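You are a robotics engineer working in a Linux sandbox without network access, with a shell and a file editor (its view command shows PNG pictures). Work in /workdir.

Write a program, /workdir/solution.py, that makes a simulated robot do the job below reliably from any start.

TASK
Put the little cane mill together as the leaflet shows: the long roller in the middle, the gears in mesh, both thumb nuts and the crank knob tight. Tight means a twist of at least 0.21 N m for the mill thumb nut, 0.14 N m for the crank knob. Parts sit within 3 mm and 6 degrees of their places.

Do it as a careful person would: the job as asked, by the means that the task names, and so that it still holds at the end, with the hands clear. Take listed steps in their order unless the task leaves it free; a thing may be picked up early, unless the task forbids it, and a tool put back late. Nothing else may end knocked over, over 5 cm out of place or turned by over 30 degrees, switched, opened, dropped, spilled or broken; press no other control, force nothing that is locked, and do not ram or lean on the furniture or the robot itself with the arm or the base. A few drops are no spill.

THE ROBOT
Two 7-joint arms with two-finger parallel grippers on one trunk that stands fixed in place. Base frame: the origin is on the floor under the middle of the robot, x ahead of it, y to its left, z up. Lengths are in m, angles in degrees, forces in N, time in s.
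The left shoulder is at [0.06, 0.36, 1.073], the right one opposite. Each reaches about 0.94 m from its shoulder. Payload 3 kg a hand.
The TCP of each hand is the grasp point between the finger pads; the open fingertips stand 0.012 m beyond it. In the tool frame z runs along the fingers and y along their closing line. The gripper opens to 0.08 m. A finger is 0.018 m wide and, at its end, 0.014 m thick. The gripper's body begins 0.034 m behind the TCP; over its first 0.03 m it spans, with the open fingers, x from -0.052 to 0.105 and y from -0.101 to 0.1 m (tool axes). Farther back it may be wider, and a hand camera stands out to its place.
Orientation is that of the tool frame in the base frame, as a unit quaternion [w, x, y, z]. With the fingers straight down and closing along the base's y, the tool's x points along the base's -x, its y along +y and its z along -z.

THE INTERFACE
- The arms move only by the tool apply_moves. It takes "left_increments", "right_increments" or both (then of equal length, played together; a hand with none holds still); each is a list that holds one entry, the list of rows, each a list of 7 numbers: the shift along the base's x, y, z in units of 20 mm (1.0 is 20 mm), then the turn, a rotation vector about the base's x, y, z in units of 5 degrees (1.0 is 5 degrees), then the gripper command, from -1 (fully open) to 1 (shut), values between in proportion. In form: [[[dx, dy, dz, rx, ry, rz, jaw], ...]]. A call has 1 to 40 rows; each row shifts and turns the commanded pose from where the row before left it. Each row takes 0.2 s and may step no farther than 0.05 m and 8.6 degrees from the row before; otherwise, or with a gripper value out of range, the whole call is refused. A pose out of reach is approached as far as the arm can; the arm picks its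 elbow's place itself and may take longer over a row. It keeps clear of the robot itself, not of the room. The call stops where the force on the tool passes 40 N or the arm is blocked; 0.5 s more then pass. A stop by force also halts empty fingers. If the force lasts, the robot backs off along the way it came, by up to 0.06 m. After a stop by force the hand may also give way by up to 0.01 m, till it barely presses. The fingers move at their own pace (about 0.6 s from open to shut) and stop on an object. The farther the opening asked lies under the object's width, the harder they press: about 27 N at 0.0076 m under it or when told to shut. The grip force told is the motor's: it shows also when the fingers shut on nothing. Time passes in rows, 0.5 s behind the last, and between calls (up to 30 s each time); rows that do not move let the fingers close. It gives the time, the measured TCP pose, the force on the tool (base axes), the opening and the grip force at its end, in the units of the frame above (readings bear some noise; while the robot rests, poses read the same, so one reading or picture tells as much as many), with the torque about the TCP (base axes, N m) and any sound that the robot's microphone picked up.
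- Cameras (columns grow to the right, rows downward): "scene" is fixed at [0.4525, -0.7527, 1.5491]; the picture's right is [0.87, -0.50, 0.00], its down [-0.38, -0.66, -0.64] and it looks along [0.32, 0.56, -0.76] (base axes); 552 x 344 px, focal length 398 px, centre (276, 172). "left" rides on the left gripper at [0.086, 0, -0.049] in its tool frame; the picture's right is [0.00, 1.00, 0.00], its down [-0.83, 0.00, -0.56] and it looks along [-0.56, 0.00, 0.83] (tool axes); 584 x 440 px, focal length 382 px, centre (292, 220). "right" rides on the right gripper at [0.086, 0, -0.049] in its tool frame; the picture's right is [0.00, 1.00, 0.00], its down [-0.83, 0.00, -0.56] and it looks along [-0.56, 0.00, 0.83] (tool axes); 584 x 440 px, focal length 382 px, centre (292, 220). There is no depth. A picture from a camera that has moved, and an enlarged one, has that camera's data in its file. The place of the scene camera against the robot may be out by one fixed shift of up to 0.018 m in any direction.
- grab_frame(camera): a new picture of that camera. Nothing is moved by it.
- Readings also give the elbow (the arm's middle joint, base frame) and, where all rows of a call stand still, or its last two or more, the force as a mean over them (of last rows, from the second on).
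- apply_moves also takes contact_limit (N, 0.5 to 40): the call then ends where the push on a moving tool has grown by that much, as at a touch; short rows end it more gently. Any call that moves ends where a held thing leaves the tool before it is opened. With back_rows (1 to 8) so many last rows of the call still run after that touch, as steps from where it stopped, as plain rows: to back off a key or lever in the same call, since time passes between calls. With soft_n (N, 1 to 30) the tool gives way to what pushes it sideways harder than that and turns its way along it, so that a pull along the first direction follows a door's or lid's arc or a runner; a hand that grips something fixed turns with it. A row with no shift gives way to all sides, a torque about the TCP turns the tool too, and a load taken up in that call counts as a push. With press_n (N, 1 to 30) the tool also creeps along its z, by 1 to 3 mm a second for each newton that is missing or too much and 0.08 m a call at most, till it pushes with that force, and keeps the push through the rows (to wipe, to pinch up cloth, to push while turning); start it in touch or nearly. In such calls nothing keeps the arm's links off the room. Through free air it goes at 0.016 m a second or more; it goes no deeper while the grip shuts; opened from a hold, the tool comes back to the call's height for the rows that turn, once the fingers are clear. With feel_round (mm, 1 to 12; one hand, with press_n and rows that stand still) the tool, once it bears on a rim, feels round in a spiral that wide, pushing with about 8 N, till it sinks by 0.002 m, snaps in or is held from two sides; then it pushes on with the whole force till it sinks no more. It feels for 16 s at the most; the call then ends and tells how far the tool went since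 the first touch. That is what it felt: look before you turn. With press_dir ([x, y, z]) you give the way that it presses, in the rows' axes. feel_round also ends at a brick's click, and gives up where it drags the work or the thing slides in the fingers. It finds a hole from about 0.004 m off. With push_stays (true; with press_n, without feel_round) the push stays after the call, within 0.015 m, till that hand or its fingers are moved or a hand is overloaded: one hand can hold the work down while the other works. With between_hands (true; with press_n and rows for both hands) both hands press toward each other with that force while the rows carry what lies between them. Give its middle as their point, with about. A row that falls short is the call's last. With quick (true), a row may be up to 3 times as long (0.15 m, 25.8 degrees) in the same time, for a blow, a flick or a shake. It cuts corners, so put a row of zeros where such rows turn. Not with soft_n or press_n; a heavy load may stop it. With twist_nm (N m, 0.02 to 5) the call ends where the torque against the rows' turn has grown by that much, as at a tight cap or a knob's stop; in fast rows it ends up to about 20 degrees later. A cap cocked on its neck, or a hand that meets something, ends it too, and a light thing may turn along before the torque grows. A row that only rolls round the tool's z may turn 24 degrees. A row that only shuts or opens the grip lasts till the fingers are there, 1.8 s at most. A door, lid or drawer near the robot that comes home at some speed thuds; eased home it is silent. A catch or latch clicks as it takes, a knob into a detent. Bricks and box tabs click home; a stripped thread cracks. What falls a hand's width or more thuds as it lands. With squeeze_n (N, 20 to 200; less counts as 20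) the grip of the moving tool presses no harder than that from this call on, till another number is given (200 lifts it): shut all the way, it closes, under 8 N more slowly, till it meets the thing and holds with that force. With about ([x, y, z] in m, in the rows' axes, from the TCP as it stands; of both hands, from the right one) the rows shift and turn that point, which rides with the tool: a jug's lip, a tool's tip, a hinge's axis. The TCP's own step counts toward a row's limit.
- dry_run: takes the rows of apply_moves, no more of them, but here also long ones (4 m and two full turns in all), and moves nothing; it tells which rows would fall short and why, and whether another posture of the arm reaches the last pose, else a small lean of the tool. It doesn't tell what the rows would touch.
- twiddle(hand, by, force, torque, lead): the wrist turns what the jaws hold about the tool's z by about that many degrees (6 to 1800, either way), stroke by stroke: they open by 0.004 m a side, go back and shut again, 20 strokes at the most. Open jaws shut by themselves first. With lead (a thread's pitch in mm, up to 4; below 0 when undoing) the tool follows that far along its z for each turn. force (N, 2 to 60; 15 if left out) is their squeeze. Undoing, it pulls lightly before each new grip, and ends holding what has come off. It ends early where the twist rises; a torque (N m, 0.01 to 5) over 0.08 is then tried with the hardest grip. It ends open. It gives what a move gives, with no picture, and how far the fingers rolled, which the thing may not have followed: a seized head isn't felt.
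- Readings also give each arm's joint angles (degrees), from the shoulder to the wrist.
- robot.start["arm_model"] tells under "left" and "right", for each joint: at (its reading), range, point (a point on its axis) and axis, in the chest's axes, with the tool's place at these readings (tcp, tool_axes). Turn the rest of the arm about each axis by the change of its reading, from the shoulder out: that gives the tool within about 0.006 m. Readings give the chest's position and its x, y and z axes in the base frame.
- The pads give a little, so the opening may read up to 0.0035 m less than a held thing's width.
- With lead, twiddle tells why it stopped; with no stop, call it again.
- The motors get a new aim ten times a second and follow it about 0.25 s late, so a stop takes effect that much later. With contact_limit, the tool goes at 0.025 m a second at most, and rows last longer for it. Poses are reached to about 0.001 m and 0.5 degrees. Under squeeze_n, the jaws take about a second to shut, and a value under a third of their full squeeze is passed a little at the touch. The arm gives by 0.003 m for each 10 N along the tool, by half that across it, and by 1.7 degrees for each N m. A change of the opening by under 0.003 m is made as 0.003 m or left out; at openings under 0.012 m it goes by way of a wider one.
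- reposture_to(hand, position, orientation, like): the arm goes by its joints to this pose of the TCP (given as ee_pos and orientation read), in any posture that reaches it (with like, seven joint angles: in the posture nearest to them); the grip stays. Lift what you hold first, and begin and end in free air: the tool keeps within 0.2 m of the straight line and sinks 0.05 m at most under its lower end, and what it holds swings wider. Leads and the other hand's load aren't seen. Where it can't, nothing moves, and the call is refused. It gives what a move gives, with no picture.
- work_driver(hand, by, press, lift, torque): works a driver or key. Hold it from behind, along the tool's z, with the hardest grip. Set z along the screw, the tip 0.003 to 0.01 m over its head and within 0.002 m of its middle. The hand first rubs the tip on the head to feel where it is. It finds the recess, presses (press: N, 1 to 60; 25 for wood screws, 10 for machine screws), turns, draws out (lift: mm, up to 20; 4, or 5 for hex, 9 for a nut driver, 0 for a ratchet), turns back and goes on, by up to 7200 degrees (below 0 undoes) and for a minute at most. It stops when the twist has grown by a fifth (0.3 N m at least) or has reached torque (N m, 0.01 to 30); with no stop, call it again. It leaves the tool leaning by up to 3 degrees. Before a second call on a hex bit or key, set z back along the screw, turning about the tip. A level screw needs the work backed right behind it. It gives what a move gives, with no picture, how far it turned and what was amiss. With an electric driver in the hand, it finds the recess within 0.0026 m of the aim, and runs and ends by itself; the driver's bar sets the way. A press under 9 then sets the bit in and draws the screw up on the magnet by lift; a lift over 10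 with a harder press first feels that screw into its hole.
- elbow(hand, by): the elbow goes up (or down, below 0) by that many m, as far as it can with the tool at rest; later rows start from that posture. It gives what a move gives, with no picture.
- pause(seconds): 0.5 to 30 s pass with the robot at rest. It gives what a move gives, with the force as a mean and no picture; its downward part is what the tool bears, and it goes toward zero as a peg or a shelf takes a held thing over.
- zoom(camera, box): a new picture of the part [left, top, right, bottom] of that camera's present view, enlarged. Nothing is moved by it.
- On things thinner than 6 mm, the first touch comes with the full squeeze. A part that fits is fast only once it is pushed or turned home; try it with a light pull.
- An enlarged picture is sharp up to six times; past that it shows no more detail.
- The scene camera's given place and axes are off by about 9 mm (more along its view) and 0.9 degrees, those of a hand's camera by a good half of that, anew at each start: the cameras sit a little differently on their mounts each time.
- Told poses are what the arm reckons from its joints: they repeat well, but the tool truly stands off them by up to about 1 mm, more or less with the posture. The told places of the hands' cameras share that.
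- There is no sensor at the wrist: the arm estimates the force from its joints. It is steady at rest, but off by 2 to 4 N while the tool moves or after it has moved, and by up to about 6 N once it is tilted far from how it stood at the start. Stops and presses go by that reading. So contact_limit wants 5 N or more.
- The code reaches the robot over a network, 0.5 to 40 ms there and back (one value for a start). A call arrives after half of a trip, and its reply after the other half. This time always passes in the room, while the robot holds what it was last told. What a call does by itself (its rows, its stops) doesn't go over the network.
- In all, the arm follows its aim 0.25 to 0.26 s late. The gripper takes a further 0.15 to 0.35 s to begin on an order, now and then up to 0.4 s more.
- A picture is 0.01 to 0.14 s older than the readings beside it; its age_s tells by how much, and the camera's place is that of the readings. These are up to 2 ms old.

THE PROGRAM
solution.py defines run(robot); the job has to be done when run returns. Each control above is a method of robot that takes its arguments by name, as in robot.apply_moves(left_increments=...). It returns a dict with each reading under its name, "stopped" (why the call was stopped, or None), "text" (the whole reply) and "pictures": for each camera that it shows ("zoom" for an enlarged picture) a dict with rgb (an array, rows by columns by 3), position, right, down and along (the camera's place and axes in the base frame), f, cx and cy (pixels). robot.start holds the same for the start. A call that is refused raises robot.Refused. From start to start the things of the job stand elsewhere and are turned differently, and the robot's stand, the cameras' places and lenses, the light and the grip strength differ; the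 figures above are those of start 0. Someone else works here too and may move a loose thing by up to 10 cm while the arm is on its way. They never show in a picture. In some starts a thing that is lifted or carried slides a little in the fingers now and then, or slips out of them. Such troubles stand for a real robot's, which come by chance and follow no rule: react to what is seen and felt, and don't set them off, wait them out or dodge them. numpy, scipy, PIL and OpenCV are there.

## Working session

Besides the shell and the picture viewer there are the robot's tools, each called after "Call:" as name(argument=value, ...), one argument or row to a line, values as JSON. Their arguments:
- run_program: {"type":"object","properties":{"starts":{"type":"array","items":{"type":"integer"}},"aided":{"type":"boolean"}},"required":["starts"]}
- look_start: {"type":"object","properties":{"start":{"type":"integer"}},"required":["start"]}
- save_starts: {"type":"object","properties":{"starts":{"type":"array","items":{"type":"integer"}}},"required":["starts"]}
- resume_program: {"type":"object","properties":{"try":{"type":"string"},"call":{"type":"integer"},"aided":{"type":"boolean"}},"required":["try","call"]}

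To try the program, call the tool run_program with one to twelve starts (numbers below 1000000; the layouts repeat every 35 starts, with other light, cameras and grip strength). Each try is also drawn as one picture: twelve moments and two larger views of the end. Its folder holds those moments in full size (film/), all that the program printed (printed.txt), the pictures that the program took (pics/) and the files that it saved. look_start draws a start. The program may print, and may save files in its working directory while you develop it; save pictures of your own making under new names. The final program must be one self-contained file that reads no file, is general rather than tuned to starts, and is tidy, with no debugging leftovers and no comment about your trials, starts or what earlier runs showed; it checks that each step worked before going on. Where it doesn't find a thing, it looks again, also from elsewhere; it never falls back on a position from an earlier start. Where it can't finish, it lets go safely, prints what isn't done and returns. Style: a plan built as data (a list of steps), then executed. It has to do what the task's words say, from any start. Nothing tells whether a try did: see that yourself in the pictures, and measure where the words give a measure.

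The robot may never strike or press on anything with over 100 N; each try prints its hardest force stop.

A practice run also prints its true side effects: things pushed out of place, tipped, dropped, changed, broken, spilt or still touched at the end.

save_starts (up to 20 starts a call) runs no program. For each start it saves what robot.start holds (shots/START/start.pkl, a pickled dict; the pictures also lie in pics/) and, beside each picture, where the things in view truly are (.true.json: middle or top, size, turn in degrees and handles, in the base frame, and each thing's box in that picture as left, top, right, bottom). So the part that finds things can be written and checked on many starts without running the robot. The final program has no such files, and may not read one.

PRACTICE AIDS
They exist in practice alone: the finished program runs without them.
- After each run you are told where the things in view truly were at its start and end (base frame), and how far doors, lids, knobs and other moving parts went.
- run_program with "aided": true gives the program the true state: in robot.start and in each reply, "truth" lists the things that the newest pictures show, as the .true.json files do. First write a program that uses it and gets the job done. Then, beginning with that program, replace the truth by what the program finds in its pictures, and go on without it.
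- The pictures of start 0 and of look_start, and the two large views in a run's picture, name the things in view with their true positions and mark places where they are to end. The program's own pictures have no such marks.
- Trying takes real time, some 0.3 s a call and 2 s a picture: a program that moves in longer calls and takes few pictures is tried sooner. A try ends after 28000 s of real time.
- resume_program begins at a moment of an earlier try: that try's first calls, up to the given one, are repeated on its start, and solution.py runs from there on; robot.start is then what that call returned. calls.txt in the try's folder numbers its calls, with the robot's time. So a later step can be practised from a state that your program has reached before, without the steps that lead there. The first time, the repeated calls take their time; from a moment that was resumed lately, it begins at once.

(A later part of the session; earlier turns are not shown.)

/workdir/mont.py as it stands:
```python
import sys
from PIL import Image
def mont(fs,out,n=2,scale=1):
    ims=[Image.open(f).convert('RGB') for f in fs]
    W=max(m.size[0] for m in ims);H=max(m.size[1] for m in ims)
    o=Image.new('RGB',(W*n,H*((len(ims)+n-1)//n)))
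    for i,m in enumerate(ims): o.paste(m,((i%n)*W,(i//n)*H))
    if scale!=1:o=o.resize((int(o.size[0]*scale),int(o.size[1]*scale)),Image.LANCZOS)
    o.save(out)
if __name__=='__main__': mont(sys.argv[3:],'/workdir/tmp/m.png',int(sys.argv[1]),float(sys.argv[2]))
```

```bash
cd /workdir && cat src/e_bench.py; cat go.sh; cat z_dev.py 2>/dev/null || cat src/z_dev.py; cat offl.py
```

```text
# ---------------------------------------------------------------- the bench

TABLE, TRAY, TABLE_EDGE = 0.73, 0.734, 0.55
LEVELS = {BASE: TABLE, PLATE: TRAY + 0.008, SHORT_ROLLER: TRAY + 0.002, LONG_ROLLER: TRAY + 0.002}
STOCK = {'left': {GEAR: 3, BUSH: 6, SHORT_ROLLER: 2, LONG_ROLLER: 1},
         'right': {PLATE: 1, NUT: 2, KNOB: 1, SPACER: 2, CRANK: 1}}
ROLLERS = (SHORT_ROLLER, LONG_ROLLER)
CELL, GRID = 0.004, (300, 500)


def cells(points):
    """The cells of the table's grid in which the points lie."""
    return tuple(np.clip(((points[:, :2] + [0, 1]) / CELL).astype(int), 0, np.array(GRID) - 1).T)


class Relief:
    """How high things stand on the table, each widened by a margin."""

    def __init__(self, points, margin):
        heights = np.full(GRID, TRAY + 0.02, np.float32)
        np.maximum.at(heights, cells(points), points[:, 2])
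        size = 2 * round(margin / CELL) + 1
        self.heights = cv2.dilate(heights, cv2.getStructuringElement(cv2.MORPH_ELLIPSE, (size, size))) + margin

    def lift(self, points):
        """How far these points have to rise to pass over everything."""
        return float((self.heights[cells(points)] - points[:, 2]).max())


class Bench:
    """The two hands and what they know of the table: trays, loose parts and the mill so far."""

    def __init__(self, robot):
        self.robot = robot
        self.hands = {name: Hand(robot, name) for name in ('left', 'right')}
        self.trays = {}
        self.loose = []
        self.homes = []
        self.last_seen = np.array([0.75, 0, TRAY])
        self.base = None
        self.fitted = []
        self.setbacks = 0
        self.dice = np.random.default_rng(0)

    @property
    def mill(self):
        if self.base is None:
            return []
        return [Thing(BASE, self.base)] + [self.placed(part) for part in self.fitted]

    def obstacles(self, but=None):
        """Points all over the mill, the loose parts and the trays' rims."""
        rims = [loop(list(outline / MM), TRAY / MM + 6, 6)[:, :3] for outline in self.trays.values()]
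        return np.vstack([[0, 0, 0], *rims, *[thing.hull for thing in self.mill + self.loose if thing is not but]])

    def forget(self, thing):
        """Strikes the part off the loose ones; a search for it will begin where it was."""
        self.loose.remove(thing)
        self.last_seen = thing.middle

    def fitted_at(self, shapes, x):
        """The part of one of these shapes that was fitted last at that place along the row (mm)."""
        return [part for part in self.fitted if part.shape in shapes and abs(part.pose[0, 3] - x * MM) < 0.01][-1]

    def placed(self, part):
        """A fitted part where it stands on the table."""
        return Thing(part.shape, self.base @ part.pose)

    def correct(self, part, seen):
        """Notes where in its play, and how turned, a fitted part has been seen."""
        pose = inverse(self.base) @ seen.pose
        part.pose = flat(*pose[:2, 3], part.pose[2, 3], yaw_of(pose))

    def rest_of_mill(self, part=None):
        """The mill without this fitted part, or without the base."""
        return [thing for thing, own in zip(self.mill, [None, *self.fitted]) if own is not part]

    def whim(self):
        """A random cost that makes each new attempt at a step go about it a little differently."""
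        return self.setbacks * self.dice.uniform(0, 0.6)

    def other(self, hand):
        return self.hands['right' if hand.name == 'left' else 'left']

    def travel(self, hand, goal, margin=0.014):
        """Takes the hand up, over all that is in the way, and down to the goal."""
        if apart(self.other(hand).pose, goal) < 0.45:
            self.park(self.other(hand))
        relief, bulk = Relief(self.obstacles(), margin), hand.bulk
        start, end = hand.aim.copy(), goal.copy()
        lifts = [pose[2, 3] + relief.lift(apply(pose, bulk)) for pose in [start, *hand.stations(start, end, 0.01, 4)]]
        if max(lifts) < min(start[2, 3], end[2, 3]):
            return hand.home_in(goal)
        start[2, 3] = end[2, 3] = max(*lifts, start[2, 3], end[2, 3])
        if not hand.held:
            return hand.home_in(start, end, goal)
        hand.move(start, end)
        hand.home_in(goal, pace=0.005, contact_limit=15)

    def hover(self, hand, goal):
        """Takes the hand as near to the goal as it gets with ease, and well clear of everything."""
        while hand.stretch(goal) > WRIST_REACH - 0.006:
            goal = shifted(goal, 0.01 * unit(hand.shoulder - goal[:3, 3]))
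        self.travel(hand, shifted(goal, max(0.0, Relief(self.obstacles(), 0.02).lift(apply(goal, hand.bulk))) * UP))

    def park(self, hand):
        """Takes the hand out of the way, and straightens its arm out if that has wound itself up."""
        spot = frame((0.64 if hand.held else 0.48, 0.46 * hand.side, 1.05), tool_axes(0))
        if apart(hand.pose, spot) > 0.02:
            hand.go(shifted(hand.aim, max(0.0, 1.0 - hand.position[2]) * UP), spot)
        if hand.position[2] > 0.96 and (abs(hand.joints[2]) > 45 or not hand.is_at(spot)):
            hand.unwind(spot)
        if not hand.is_at(spot):
            raise Trouble(f'the {hand.name} hand does not get out of the way')

    def face(self, hand, point, distance, yaw=0.0):
        """Brings the camera to face the point, with the hand tilted as far as its reach asks."""
        poses = [hand.facing(np.array(point), yaw, tilt, distance) for tilt in range(-8, 40, 6)]
        self.hover(hand, next((pose for pose in poses if hand.strain(pose) < 0.7), poses[-1]))

    def view_of(self, hand, point, distance, yaw=0.0):
        self.face(hand, point, distance, yaw)
        return hand.look()

    def note_tray(self, hand, view):
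        """Keeps the outline of the blue tray on this hand's side."""
        blue = has_hue(cv2.blur(view.rgb, (5, 5)) / view.cast, BLUE, 0.23).astype(np.uint8)
        for box in finger_boxes(hand.width):
            cv2.fillConvexPoly(blue, cv2.convexHull(view.project(apply(hand.pose, corners([box]))).astype(np.int32)), 0)
        mask = cv2.morphologyEx(blue, cv2.MORPH_OPEN, np.ones((13, 13)))
        contours = cv2.findContours(mask, cv2.RETR_EXTERNAL, cv2.CHAIN_APPROX_SIMPLE)[0]
        if not contours:
            return
        outline = view.on_level(max(contours, key=cv2.contourArea)[:, 0] + 0.5, TRAY + 0.008)[:, :2]
        if not view.shows(np.insert(outline, 2, TRAY + 0.008, 1)).all():
            outline = np.vstack([outline, self.trays.get(hand.name, outline)])
        outline = cv2.convexHull(outline.astype(np.float32))[:, 0]
        if all(0.16 < side < 0.45 for side in cv2.minAreaRect(outline)[1]):
            self.trays[hand.name] = outline

    def recognise(self, hand, view, shapes, closely):
        """The upright parts of these shapes at the hand's tray; closely, each is confirmed in an enlarged picture."""
        found = []
        for shape in shapes:
            slack, span = (4, 4, 4, 0, 0, 10), (2, 2, 0, 0, 0, shape.period / 2 if shape.round_top else 0)
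            for thing, _ in candidates(view, shape, LEVELS.get(shape, TRAY)):
                thing, share = settle(view, thing, slack, span)
                if share < 0.8 * CONVINCING or cv2.pointPolygonTest(self.trays[hand.name], thing.pose[:2, 3], True) < -0.07:
                    continue
                if closely and view.shows(thing.hull).mean() > 0.95:
                    thing, share = settle_alike(hand.look(thing.hull), thing, slack, span)
                    if share > CONVINCING:
                        found.append((share, thing))
                elif not closely:
                    found.append((share, thing))
        kept = []
        for _, thing in sorted(found, key=lambda pair: -pair[0]):
            if not any(overlap(thing, other) for other in kept):
                kept.append(thing)
        return kept

    def take_stock(self, hand, view, shapes):
        """Brings the list of loose parts up to date with what this view shows."""
        found = self.recognise(hand, view, shapes, closely=True)
        self.loose = found + [old for old in self.loose if not any(overlap(old, new) for new in found)
                              and not (old.shape in shapes and view.clearly_shows(old.hull))]

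    def known(self, shape):
        return [thing for thing in self.loose if thing.shape is shape]

    def misses(self, shape):
        """Whether a part of this shape is neither fitted nor known to lie somewhere."""
        return sum(thing.shape is shape for thing in self.loose + self.fitted) < {**STOCK['left'], **STOCK['right']}[shape]

    def lacking(self, hand):
        """The shapes of which this hand's tray should hold more than have been seen."""
        shapes = [shape for shape in STOCK[hand.name] if self.misses(shape)]
        return list({*shapes, *ROLLERS}) if set(shapes) & set(ROLLERS) else shapes

    def tray_view(self, hand, ahead=0.0, aside=0.0, distance=0.38):
        middle = np.array(cv2.minAreaRect(self.trays[hand.name])[0]) + (ahead, aside)
        view = self.view_of(hand, (*middle, TRAY), distance)
        self.note_tray(hand, view)
        return view

    def find_tray(self, hand):
        """Finds the hand's tray, and roughly what is on it."""
        self.trays.pop(hand.name, None)
        ahead, aside = 0.01 * self.setbacks * self.dice.uniform(-1, 1, 2)
        for across in (0.27, 0.45, 0.15):
            if hand.name not in self.trays:
                self.note_tray(hand, self.view_of(hand, (0.75 + ahead, across * hand.side + aside, TRAY), 0.42))
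        if hand.name not in self.trays:
            raise Trouble(f'there is no tray on the {hand.name}')
        seen = self.recognise(hand, self.tray_view(hand, 0.02 + ahead, aside), list(STOCK[hand.name]), closely=False)
        self.loose = [thing for thing in self.loose if thing.shape not in STOCK[hand.name]]
        self.loose += [t for t in seen if cv2.pointPolygonTest(self.trays[hand.name], t.pose[:2, 3], False) > 0]

    def survey(self, hand):
        """Finds all the parts on the hand's tray."""
        shapes = list(STOCK[hand.name])
        stations = ((0.02, 0, 0.38), (0.16, 0, 0.36), (0.16, -0.09, 0.34), (0.16, 0.09, 0.34), (0, 0.07, 0.33), (0, -0.07, 0.33))
        for station in stations:
            self.take_stock(hand, self.tray_view(hand, *station), shapes)
            shapes = self.lacking(hand)
            if not shapes:
                break
        self.homes += [Thing(thing.shape, thing.pose) for thing in self.loose if thing.shape in STOCK[hand.name]]

    def calibrate(self, hand):
        """Finds how the camera sits on the hand, from several views of the flat parts."""
        marks = [t for t in self.loose if t.shape in STOCK[hand.name] and t.shape in (GEAR, BUSH, NUT, PLATE)]
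        if len(marks) < 2:
            raise Trouble(f'too few parts on the {hand.name} tray')
        middle = np.mean([thing.top.mean(0) for thing in marks], 0)
        rolls = [frame(middle + 0.125 * UP, tool_axes(yaw)) for yaw in (0, 85, -85)]
        swings = [hand.facing(middle, 0, tilt, distance) for tilt, distance in ((-8, 0.33), (20, 0.2), (-18, 0.2))]
        views = []
        for pose in rolls + [pose for pose in swings if hand.strain(pose) < 0.9]:
            self.travel(hand, pose)
            views.append(hand.look())
            hand.mount, moved, error = adjust_mount(views, marks, len(rolls))
            for thing, better in zip(marks, moved):
                thing.pose = better.pose
        if error > 0.6:
            raise Trouble(f"the {hand.name} camera's views do not agree")

    def find_base(self, hand):
        """Searches between the trays for the base, with what has been built on it."""
        gap = np.mean([outline[:, 1].mean() for outline in self.trays.values()])
        around = (0.78, gap) if self.base is None else self.base[:2, 3]
        for ahead, aside in ((0, 0), (0.06, -0.1), (0.06, 0.1), (-0.1, 0)):
            view = self.view_of(hand, (around[0] + ahead, around[1] + aside, TABLE + 0.03), 0.36)
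            if self.spot_base(view):
                return
        raise Trouble('the base is not to be seen')

    def spot_base(self, view):
        before = self.base
        seeds = [thing.pose for shape in (BASE, BASE_OUTLINE) for thing, _ in candidates(view, shape, TABLE, most=3)]
        best = (0.8 * CONVINCING, None)
        for self.base in [pose @ flat(0, 0, 0, yaw) for pose in seeds + ([] if before is None else [before])
                          for yaw in ((0, 180) if self.fitted else (0,))]:
            share = self.refit(view, (4, 4, 0, 0, 0, 2))
            kept = before is not None and abs(wrap(yaw_of(self.base) - yaw_of(before))) < 90
            best = max(best, (share + 0.04 * kept, self.base), key=first)
        self.base = before if best[1] is None else best[1]
        return best[1] is not None

    def refit(self, view, span, spot=(0, 0, 30)):
        """Fits the whole mill to the view, so that it stays on the table and is truest at that spot of it (mm).

        Returns the share of its edges that were found.
        """
        pivot = self.base @ frame(np.array(spot) * MM)
        motion, share = fit(view, self.mill, pivot, (4, 4, 3, 0.6, 0.6, 2), span)
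        base, sight = upright(motion @ pivot) @ frame(-np.array(spot) * MM), pivot[:3, 3] - view.eye
        self.base = shifted(base, (np.clip(base[2, 3], TABLE - 0.0015, TABLE + 0.0015) - base[2, 3]) * sight / sight[2])
        return share
# sh go.sh [run step] [until] : build dev solution; prints the call to resume from
if [ -n "$2" ]; then R="('$1',$2)"; python3 -c "
import pickle,glob;f=glob.glob('/workdir/runs/$1*')[0];print(f,'call',pickle.load(open(f+'/s%02d.pkl'%$2,'rb'))['n'])"; else R=None; fi
touch extra.py; (cat extra.py; echo "def run(robot): dev_run(robot,$R,${3:-99},globals().get('then'))") > tmp/tail.py
sh mk.sh z_dev.py tmp/tail.py && python3 -c "import ast;ast.parse(open('solution.py').read())"


# ======== dev tail
import time as _time, pickle as _pickle, traceback as _tb
import zlib as _zlib; _FITS=open('fits.pkl','wb')
_LOG=open('log.txt','w'); _N=[0,0,0.0]; _T0=_time.time()
def log(*a):
    print('%4d %6.1f'%(_N[0],_N[2]),*a,file=_LOG,flush=True)
def ps(p): return '[%.1f %.1f %.1f y%.1f l%.1f]'%(*(p[:3,3]*1e3),yaw_of(p),lean_of(p))
def pt(p): return '[%.1f %.1f %.1f y%.0f t%.0f]'%(*(p[:3,3]*1e3),yaw_of(p[:3,:3]@FINGERS_DOWN),180-lean_of(p))
LIMIT=4800
class Spy:
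    def __init__(s,r): s._r=r; s.start=r.start; s.Refused=r.Refused
    def __getattr__(s,n):
        f=getattr(s._r,n)
        def g(**k):
            if _time.time()-_T0>LIMIT and n!='grab_frame': raise TimeoutError('real time')
            r=f(**k); _N[0]+=1; _N[2]=r.get('t',_N[2]) or _N[2]
            if 'truth' in r: s.truth=r['truth']
            if 'left_joint angles' in r: s.last=r
            if 'feel_round' in k: log('   feel',(r['stopped'] or '')[25:80],' | '.join(l for l in r['text'].split('\n') if 'since the first' in l)[-60:])
            elif r.get('stopped') and 'contact_limit' not in k and 'twist_nm' not in k or n not in('apply_moves','zoom','grab_frame'): log('   !',n,{a:b for a,b in k.items() if 'incr' not in a},(r.get('stopped') or '')[:75], '' if n=='apply_moves' else ' | '.join(l for l in r['text'].split('\n') if not l.strip().startswith(('left_','right_','t:','chest')))[:500])
            snd=[l for l in r['text'].split('\n') if any(w in l.lower() for w in('sound','thud','click','heard'))]
            if snd: log('   ~',snd)
            return r
        return g
def overlay(v,things,others=(),txt=''):
    im=v.rgb.copy()
    if things:
      for u in v.project(v.visible(things,others)[:,:3]): cv2.circle(im,(int(u[0]*16-8),int(u[1]*16-8)),10,(255,0,255),-1,cv2.LINE_AA,4)
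    cv2.putText(im,txt,(3,16),0,.55,(255,255,0),2); _N[1]+=1
    cv2.imwrite('o%04d_%d.jpg'%(_N[0],_N[1]),im[...,::-1],[1,85])
_fit=fit; QUIET=('ranked','recognise','adjust_mount','spot_base','confirm','settle_turned')
def fit(view,things,pivot,slack,span=(0,)*6,others=(),grain=.6,earlier=()):
    m,share=_fit(view,things,pivot,slack,span,others,grain,earlier)
    st=[f.name for f in _tb.extract_stack()]
    _pickle.dump(dict(n=_N[0],who=[n for n in st if n not in('fit','settle')][-2:],crc=_zlib.crc32(view.rgb.tobytes()),pose=view.pose,blockers=[(t.shape.boxes,t.pose) for t in view.blockers],things=[_th(t) for t in things],pivot=pivot,slack=slack,span=span,others=[_th(t) for t in others],grain=grain,m=m,share=share),_FITS); _FITS.flush()
    if not any(q in st for q in QUIET):
        d=inverse(pivot)@m@pivot; who=[n for n in st if n not in('fit','settle')][-1]
        txt='%s %s %.2f'%(who,things[0].shape.name,share)
        log('   fit',txt,'d',np.round(d[:3,3]*1e3,1),np.round(Rotation.from_matrix(d[:3,:3]).as_rotvec(degrees=True),1),ps(m@things[0].pose))
        overlay(view,[Thing(t.shape,m@t.pose) for t in things],others,txt)
    return m,share
_adj=adjust_mount
def adjust_mount(v,t,k):
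    m,mv,e=_adj(v,t,k); log('   mount',np.round(m[:3,3]*1e3,1),np.round(Rotation.from_matrix(m[:3,:3]).as_rotvec(degrees=True),2),'err %.2f z %.1f'%(e,np.mean([x.pose[2,3]-LEVELS.get(x.shape,TRAY) for x in mv])*1e3)); return m,mv,e
_fp=Towing.first_pull
def _first_pull(s):
    r=_fp(s); b=s.bench.base; p=np.array([[*b[:2,3],np.radians(yaw_of(b))]])
    log('   tow',ps(b),'short %.1f room %.1f'%(s.shortfall(p)[0]*1e3,s.room(p)[0]*1e3),r and (r[0],np.round(r[1]*1e3))); return r
Towing.first_pull=_first_pull
_SH={s.name:s for s in globals().copy().values() if isinstance(s,Shape) and s is not BASE_OUTLINE}
def _th(t): return t and (t.shape.name,t.pose)
def _ht(t): return t and Thing(_SH[t[0]],t[1])
def save_state(b,i):
    d=dict(i=i,n=_N[0],trays=b.trays,homes=[_th(t) for t in b.homes],loose=[_th(t) for t in b.loose],fitted=[_th(t) for t in b.fitted],base=b.base,
           hands={n:dict(aim=h.aim,pose=h.pose,opening=h.opening,mount=h.mount,width=h.width,held=_th(h.held),held_width=h.held_width) for n,h in b.hands.items()})
    _pickle.dump(d,open('s%02d.pkl'%i,'wb'))
def dev_bench(robot,RESUME):
    spy=Spy(robot)
    if not RESUME:
        _pickle.dump(robot.start,open('start.pkl','wb')); return Bench(spy),0
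    import glob
    folder=glob.glob('/workdir/runs/%s*'%RESUME[0])[0]
    spy.start=_pickle.load(open(folder+'/start.pkl','rb')); _pickle.dump(spy.start,open('start.pkl','wb'))
    d=_pickle.load(open(folder+'/s%02d.pkl'%RESUME[1],'rb')); b=Bench(spy); _N[0]=d['n']
    b.trays,b.base=d['trays'],d['base']; b.loose=[_ht(t) for t in d['loose']]; b.homes=[_ht(t) for t in d.get('homes',[])]; b.fitted=[_ht(t) for t in d['fitted']]
    for n,h in d['hands'].items(): b.hands[n].__dict__.update(h); b.hands[n].held=_ht(h.get('held'))
    return b,d['i']+(RESUME[0]<'041' and d['i']>2)
_read=Hand.read
def _rd(s,r): _read(s,r); s.force=np.array(r[s.name+'_ft_force'])
Hand.read=_rd
_lower=lower
def lower(hand,seat,entry,*a,**k):
    g=seat@inverse(hand.held.pose); f0=hand.force.copy(); r=_lower(hand,seat,entry,*a,**k)
    log('   lower short %.1f'%(r*1e3),'dxy',np.round((hand.position-g[:3,3])[:2]*1e3,1),'dF',np.round(hand.force-f0,1),pt(hand.pose)); return r
_jaws=Hand.jaws
def _j(s,o,*a):
    _jaws(s,o,*a)
    if o==0 and not s.opening_log_off: log('   grip w %.1f'%(s.width*1e3),'F %.0f'%s.strength,pt(s.pose),'J',' '.join('%.0f'%j for j in s.joints))
Hand.jaws=_j
Hand.opening_log_off=property(lambda s:any(f.name =='stroke' for f in _tb.extract_stack()))
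_gauge=gauge
def gauge(hand,*a):
    r=_gauge(hand,*a); h=hand.held; log('   in hand',np.round(apply(h.pose,[0,0,h.shape.height])*1e3,1),'w %.1f'%(hand.width*1e3)); return r
_print=print
def print(*a,**k):
    if k: return _print(*a,**k)
    log('TROUBLE',*a); 
    import sys
    if sys.exc_info()[0] and not issubclass(sys.exc_info()[0],Trouble): log(_tb.format_exc()[-500:])
_search=search
def search(bench,shape,*a):
    t=_search(bench,shape,*a); log('   found',shape.name,t and ps(t.pose),'real %.0f'%(_time.time()-_T0)); return t
_sd=set_down
def set_down(bench,hand,seat,depth):
    log('   set down',hand.name,'from',pt(hand.pose),'to',ps(seat),pt(seat@inverse(hand.held.pose)),depth); return _sd(bench,hand,seat,depth)
_stroke=Tighten.stroke
def _st(s,hand,spot,a,b,*r,**k):
    t=_stroke(s,hand,spot,a,b,*r,**k); log('   stroke %.0f..%.0f'%(a,b),pt(hand.pose),'T %.2f'%t,r); return t
Tighten.stroke=_st
_stt=settle_turned
def settle_turned(view,thing,slack,others,spacing):
    t,share=_stt(view,thing,slack,others,spacing); log('   turned',t.shape.name,'%.2f'%share,ps(t.pose),'was',ps(thing.pose)); overlay(view,[t],others,'turned %.2f'%share); return t,share
_rk=ranked
def ranked(views,seeds,known,reach,least):
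    r=_rk(views,seeds,known,reach,least)
    if reach==1 or len(views)>1:
        if r: log('   ranked',len(views),len(seeds),'->',[(ps(t.pose),'%.1f'%e) for e,t in r[:2]])
        overlay(views[-1],[t for _,t in r[:1]] or seeds[:1],(),'ranked %d %d'%(len(views),len(r)))
    return r
def dev_run(robot,RESUME=None,until=99,then=None):
    global _T0; _T0=_time.time()
    b,i0=dev_bench(robot,RESUME)
    try:
        for i,step in list(enumerate(PLAN))[i0:until]:
            save_state(b,i); log('STEP',i,step.name,'real %.0f'%(_time.time()-_T0))
            if not carry_out(b,step): log('FAILED'); break
            if i<2: log('   lacking',[s.name for s in b.lacking(b.hands[['left','right'][i]])])
        save_state(b,max(i0,min(until,len(PLAN)))); log('END real %.0f'%(_time.time()-_T0))
        if then: then(b)
        elif until>=len(PLAN): carry_out(b,Chore('clear',withdraw))
    except Exception:
        log(_tb.format_exc()[-700:])
        for n in ('left','right','scene'): robot.grab_frame(camera=n)
_mv=Hand.move
def _move(s,*w,**k):
    p0=s.pose
    try: _mv(s,*w,**k)
    except Slip: raise
    except Trouble:
        log('   short of',pt(w[-1]),'strain %.2f'%s.strain(w[-1]),'from',pt(p0),'at',pt(s.pose),np.round(s.robot.last[s.name+'_joint angles']),[f.name for f in _tb.extract_stack()][-6:-1],' | '.join(l for l in s.robot.last['text'].split('\n') if not l.strip().startswith(('left_','right_','t:','chest')))[:300]); raise
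Hand.move=_move
_uw=Hand.unwind
def _unwind(s,g):
    j=np.round(s.joints); _uw(s,g); log('   unwind',s.name,j,np.round(s.joints),pt(s.pose))
Hand.unwind=_unwind
exec(open('dbg.py').read())
def bench_at(run,step,drop=()):
    class R:
        start=pickle.load(open(f'runs/{run}/start.pkl','rb')); Refused=KeyError
    d=pickle.load(open(f'runs/{run}/s%02d.pkl'%step,'rb')); b=Bench(R)
    T=lambda t:Thing(SH[t[0]],t[1])
    b.trays,b.base=d['trays'],d['base']; b.loose=[T(t) for t in d['loose'] if t[0] not in drop]; b.homes=[T(t) for t in d['homes']]; b.fitted=[T(t) for t in d['fitted']]
    for n,h in d['hands'].items(): b.hands[n].mount=h['mount']
    return b
Hand.can_reach=lambda s,*a:True; Bench.park=lambda s,h:None
def take(bench,hand,thing,tool,width,swivel=0): print(" take",swivel,hand.name,ps(thing.pose),'tilt %.0f'%(180-lean_of(thing.pose@tool))); bench.forget(thing); bench.now=thing.shape
def set_down(bench,hand,seat,depth): print(' set',ps(seat),depth); bench.loose.append(Thing(bench.now,seat))
def lay(shape,x,y,yaw,pitch,z=TABLE,roll=0):
    p=frame(rotation=turn('z',yaw)@turn('y',pitch)@turn('z',roll)); return Thing(shape,shifted(p,np.array([x,y,z])-[*apply(p,shape.middle)[:2],apply(p,shape.hull)[:,2].min()]))
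def table(b,t):
    H=list(any_holds(t)); here=nearby(b.obstacles(t),t.pose); by=collections.defaultdict(list)
    for w,tool in H:
        s=min(setting_down(t.shape,tool,w,True),key=first,default=(None,))[0]
        by[round((180-lean_of(t.pose@tool))/6)*6,None if s is None else round(s)].append(round(min(awkwardness(h,t.pose@tool,w+2*GAP,here) for h in b.hands.values()),1))
    print(t.shape.name,ps(t.pose),len(H),{k:min(v) for k,v in sorted(by.items(),key=lambda kv:kv[0][0])})
def last_fit(run,name,upto):
    r=max([r for r in records(run) if r['things'][0].shape.name==name and r['n']==upto and r['slack'][3]==8],key=lambda r:r['share']); return Thing(SH[name],r['m']@r['things'][0].pose)
```

```bash
cd /workdir && cat dbg.py; sed -n '/^def strays/,$p' src/c_vision.py; ls runs/077_start82/pics | grep png | sed -n '75,125p' | tr '\n' ' '; cat runs/077_start82/pics/$(ls runs/077_start82/pics | grep left.json | tail -1)
```

```text
import glob,pickle,time
exec(''.join(open(f).read() for f in sorted(glob.glob('/workdir/src/[a-y]*_*.py'))))
np.set_printoptions(precision=2,suppress=True,linewidth=150)
def mount(fix): return frame(fix[:3],Rotation.from_rotvec(fix[3:6]).as_matrix())
def ld(run,n):
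    p=pickle.load(open(glob.glob(f'/workdir/runs/{run}*')[0]+f'/{n}.pkl','rb'))
    return View(p,mount(np.load('/workdir/fix'+p['hand'][0].upper()+'.npy')))
def over(v,things,others=(),sc=1,txt=None):
    im=cv2.resize(v.rgb,None,fx=sc,fy=sc,interpolation=cv2.INTER_CUBIC)
    if things:
      for u in v.project(v.visible(things,others)[:,:3])*sc: cv2.circle(im,(int(u[0]*16-8),int(u[1]*16-8)),12,(255,0,255),-1,cv2.LINE_AA,4)
    if txt: cv2.putText(im,txt,(3,16),0,.55,(255,255,0),2)
    return im
def sheet(ims,n=3,sc=1,out='/workdir/tmp/m.png'):
    H=max(i.shape[0] for i in ims);W=max(i.shape[1] for i in ims)
    o=np.zeros((H*((len(ims)+n-1)//n),W*n,3),np.uint8)
    for k,i in enumerate(ims):o[k//n*H:k//n*H+i.shape[0],k%n*W:k%n*W+i.shape[1]]=i
    if sc!=1:o=cv2.resize(o,None,fx=sc,fy=sc,interpolation=cv2.INTER_AREA)
    cv2.imwrite(out,o[...,::-1])
def ps(p): return '[%.1f %.1f %.1f y%.1f l%.1f]'%(*(p[:3,3]*1e3),yaw_of(p),lean_of(p))
import json
from PIL import Image
def pic(path,mount=np.eye(4)):
    j=json.load(open(path.replace('.png','.json')));j['rgb']=np.array(Image.open(path).convert('RGB'));return j
def groups(v,t,G,others=(),win=None):
    """per edge group: n, share, median signed offset in mm (outward from projected axis)"""
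    k=v.scale(t.hull)*MM
    for name,E in G:
        e=carried(t.pose,E);e=e[v.shows(e[:,:3])];e=e[v.unhidden(e[:,:3],[t,*others])]
        if len(e)<3: continue
        px,n,off,st=v.crossings(e,win or 1.2*k);o,w=pick_crossings(off,st,np.zeros(len(e)),.7*k)
        c=v.project(apply(t.pose,E[:,:3].mean(0)*[1,1,1] if np.ptp(E[:,2])<1e-6 else np.c_[0*E[:,:2],E[:,2]].mean(0)))
        sg=np.sign(((px-c)*n).sum(1));o=o*sg/k;ok=w>.2
        print('   %-14s n%3d found %.2f  off %s'%(name,len(e),ok.mean(),np.percentile(o[ok],[15,50,85]).round(2) if ok.any() else ''))
import zlib,os,collections
SH={s.name:s for s in list(globals().values()) if isinstance(s,Shape) and s is not BASE_OUTLINE}
def records(pattern):
    for folder in sorted(glob.glob('/workdir/runs/'+pattern)):
        if not os.path.exists(folder+'/fits.pkl'): continue
        if os.path.exists(folder+'/crc.pkl'): crc=pickle.load(open(folder+'/crc.pkl','rb'))
        else:
            crc={zlib.crc32(np.array(Image.open(p).convert('RGB')).tobytes()):p for p in glob.glob(folder+'/pics/*.png')}; pickle.dump(crc,open(folder+'/crc.pkl','wb'))
        f=open(folder+'/fits.pkl','rb')
        while True:
            try: r=pickle.load(f)
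            except Exception: break
            if r['crc'] in crc:
                r['path']=crc[r['crc']]; r['run']=os.path.basename(folder)
                r['things']=[Thing(SH[n],p) for n,p in r['things']]; r['others']=[Thing(SH[n],p) for n,p in r['others']]
                yield r
def view_of(r):
    v=View(pic(r['path'])); v.pose=r['pose']; v.blockers=[Thing(Shape('f',[ring(1,0)],boxes=b/MM),p) for b,p in r['blockers']]; return v
def refit_rec(r,v=None,move=np.eye(4)):
    return fit(v or view_of(r),[Thing(t.shape,move@t.pose) for t in r['things']],move@r['pivot'],r['slack'],r['span'],r['others'],r['grain'])
def strays(view, shape, spots, known, tile):
    """Poses near these spots, lying any way, at which edges that no known thing explains resemble the part."""
    unexplained = np.ones(view.rgb.shape[:2], np.uint8)
    for pixel in view.project(view.visible(known)[:, :3]).astype(int) if known else ():
        cv2.circle(unexplained, pixel.tolist(), 2, 0, -1)
    for ribs in [apply(thing.pose, ribs[:, :3]) for thing in known for ribs in thing.shape.ribs]:
        if view.shows(ribs).any():
            cv2.fillConvexPoly(unexplained, cv2.convexHull(view.project(ribs).astype(np.int32)), 0)
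    vectors = edge_field(view.tone, 1.5, unexplained)
    steps = np.arange(-tile / 2, tile / 2, 0.002)
    shifts = np.array(list(itertools.product(steps, steps, [0])))
    if shape.hue:
        tinted = cv2.erode(has_hue(view.rgb / view.cast, shape.hue, 0.15).astype(np.uint8), np.ones((5, 5)))
        reach = 1 + 2 * np.linalg.norm(shape.skin[:, :3] - shape.middle, axis=1).min() / tile
        spots = [spot for spot in spots if sample(tinted, view.project(spot + reach * shifts)[None]).any()]
    found = []
    for poses, spot in itertools.product(list(stances(shape)), spots):
        slides = view.project(spot + shifts) - view.project(spot)
        best = (0.0, None)
        for pose in poses:
            pose = shifted(pose, spot)
            eye = apply(inverse(pose), view.eye)
            edges = shape.outline(eye)
            edges = np.vstack([edges[::1 + len(edges) // 130], *shape.ribs])
            pixels, tangents = view.trace(carried(pose, edges[~shape.hides(edges[:, :3], eye)]))
            stencil = doubled(tangents) - doubled(tangents).mean(0)
            scores = np.einsum('ijk,jk->i', sample(vectors, pixels + slides[:, None]), stencil) / len(pixels)
            best = max(best, (scores.max(), Thing(shape, shifted(pose, shifts[scores.argmax()]))), key=first)
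        if best[0] > 0.08 and view.coloured(best[1]):
            found.append(best)
    return [thing for _, thing in sorted(found, key=first, reverse=True)]


def settle_freely(view, thing, others, reach=1.0, earlier=()):
    """settle for a part that may lean any way and lie at any level; with earlier views, along the first one's line of sight."""
    share = 0.0
    for scale in (reach, 0.3 * reach):
        pivot = (*earlier, view)[0].facing(thing.middle)
        angle = min(25.0, np.degrees(0.008 / np.linalg.norm(np.ptp(thing.shape.hull, axis=0)) * 2))
        span = scale * np.array([2.5, 2.5, 18, angle, angle, angle / 2])
        motion, share = fit(view, [thing], pivot, (3, 3, 8, 8, 8, 8), span, others, 0.7 * scale + 0.2, earlier)
        thing = Thing(thing.shape, motion @ thing.pose)
    return thing, share


def separation(one, other):
    return float(np.linalg.norm(one.middle - other.middle))


def overlap(one, other):
    """Whether two parts would take up the same room."""
    return cKDTree(one.hull).query(other.hull, distance_upper_bound=0.004)[0].min() < 0.004 and \
        apart(one.pose, other.pose) < 0.8 * max(one.shape.radius, other.shape.radius) + 0.004


def adjust_mount(views, things, steady):
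    """The camera's mount and the parts' poses that suit all these pictures best, and the misfit in px.

    The first views, steady in number, differ by the last joint alone; for the others the arm may stand a little off.
    """
    sightings = []
    for (number, view), (index, thing) in itertools.product(enumerate(views), enumerate(things)):
        if view.shows(thing.top).mean() > 0.6:
            seen, share = settle(view, thing, (6, 6, 4, 1, 1, 2), (11, 11, 0, 0, 0, 0))
            if share > CONVINCING:
                edges = view.visible([seen])[::2]
                pixels, normals, offsets, strengths = view.crossings(edges, 2)
                offset, weight = pick_crossings(offsets, strengths, np.zeros(len(edges)), 1.0)
                sightings.append((number, index, apply(inverse(seen.pose), edges[:, :3]),
                                  pixels + offset[:, None] * normals, normals * np.sqrt(weight)[:, None]))
    wobbles = np.outer([0.1 if n < steady else 1 for n in range(len(views))], in_si((0.5,) * 3 + (0.15,) * 3))

    def unpack(values):
        mount, arm, parts = np.split(values, [6, 6 + wobbles.size])
        mount = nudges(np.eye(4), mount * in_si((5, 5, 6, 0.5, 0.5, 0.5)))[0]
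        for view, wobble in zip(views, nudges(np.eye(4), arm.reshape(-1, 6) * wobbles)):
            view.pose = view.told @ wobble @ mount
        return mount, [Thing(t.shape, t.pose @ flat(*own[:3] * 0.01, own[3] * 3))
                       for t, own in zip(things, parts.reshape(-1, 4))]

    def misfit(values):
        moved = unpack(values)[1]
        errors = [((views[number].project(apply(moved[index].pose, points)) - pixels) * normals).sum(1)
                  for number, index, points, pixels, normals in sightings]
        return np.concatenate([values, *[error / (1 + error ** 2) ** 0.25 for error in errors]])

    values = least_squares(misfit, np.zeros(6 + wobbles.size + 4 * len(things)), ftol=1e-4).x
    return *unpack(values), float(np.median(np.abs(misfit(values))))
293_zoom.png 298_zoom.png 314_right.png 321_left.png 327_left.png 333_left.png 334_zoom.png 336_zoom.png 337_zoom.png 341_left.png 342_zoom.png 347_zoom.png 352_left.png 353_zoom.png 355_zoom.png 356_zoom.png 361_right.png 362_zoom.png 369_left.png 370_zoom.png 372_zoom.png 373_zoom.png 378_right.png 379_zoom.png 386_left.png 387_zoom.png 389_zoom.png 390_zoom.png 395_right.png 396_zoom.png 398_zoom.png 399_zoom.png 404_left.png 410_right.png 411_zoom.png 416_left.png 417_zoom.png 419_zoom.png 424_right.png 425_zoom.png 430_right.png 431_zoom.png 433_zoom.png 434_zoom.png 439_right.png 440_zoom.png 441_zoom.png 442_zoom.png 446_zoom.png 452_right.png 453_zoom.png {"position": [0.4936, 0.5598, 1.03], "right": [0.0007, 1.0, 0.0017], "down": [0.8948, -0.0014, 0.4464], "along": [0.4464, 0.0013, -0.8948], "f": 382.3, "cx": 292.0, "cy": 220.0, "age_s": 0.101}
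```

```bash
cd /workdir && P=runs/077_start82/pics; python3 mont.py 4 0.6 $P/321_left.png $P/327_left.png $P/333_left.png $P/334_zoom.png $P/336_zoom.png $P/337_zoom.png $P/341_left.png $P/342_zoom.png $P/347_zoom.png $P/352_left.png $P/353_zoom.png $P/355_zoom.png $P/356_zoom.png $P/369_left.png $P/370_zoom.png $P/372_zoom.png
```

```text
(no output)
```

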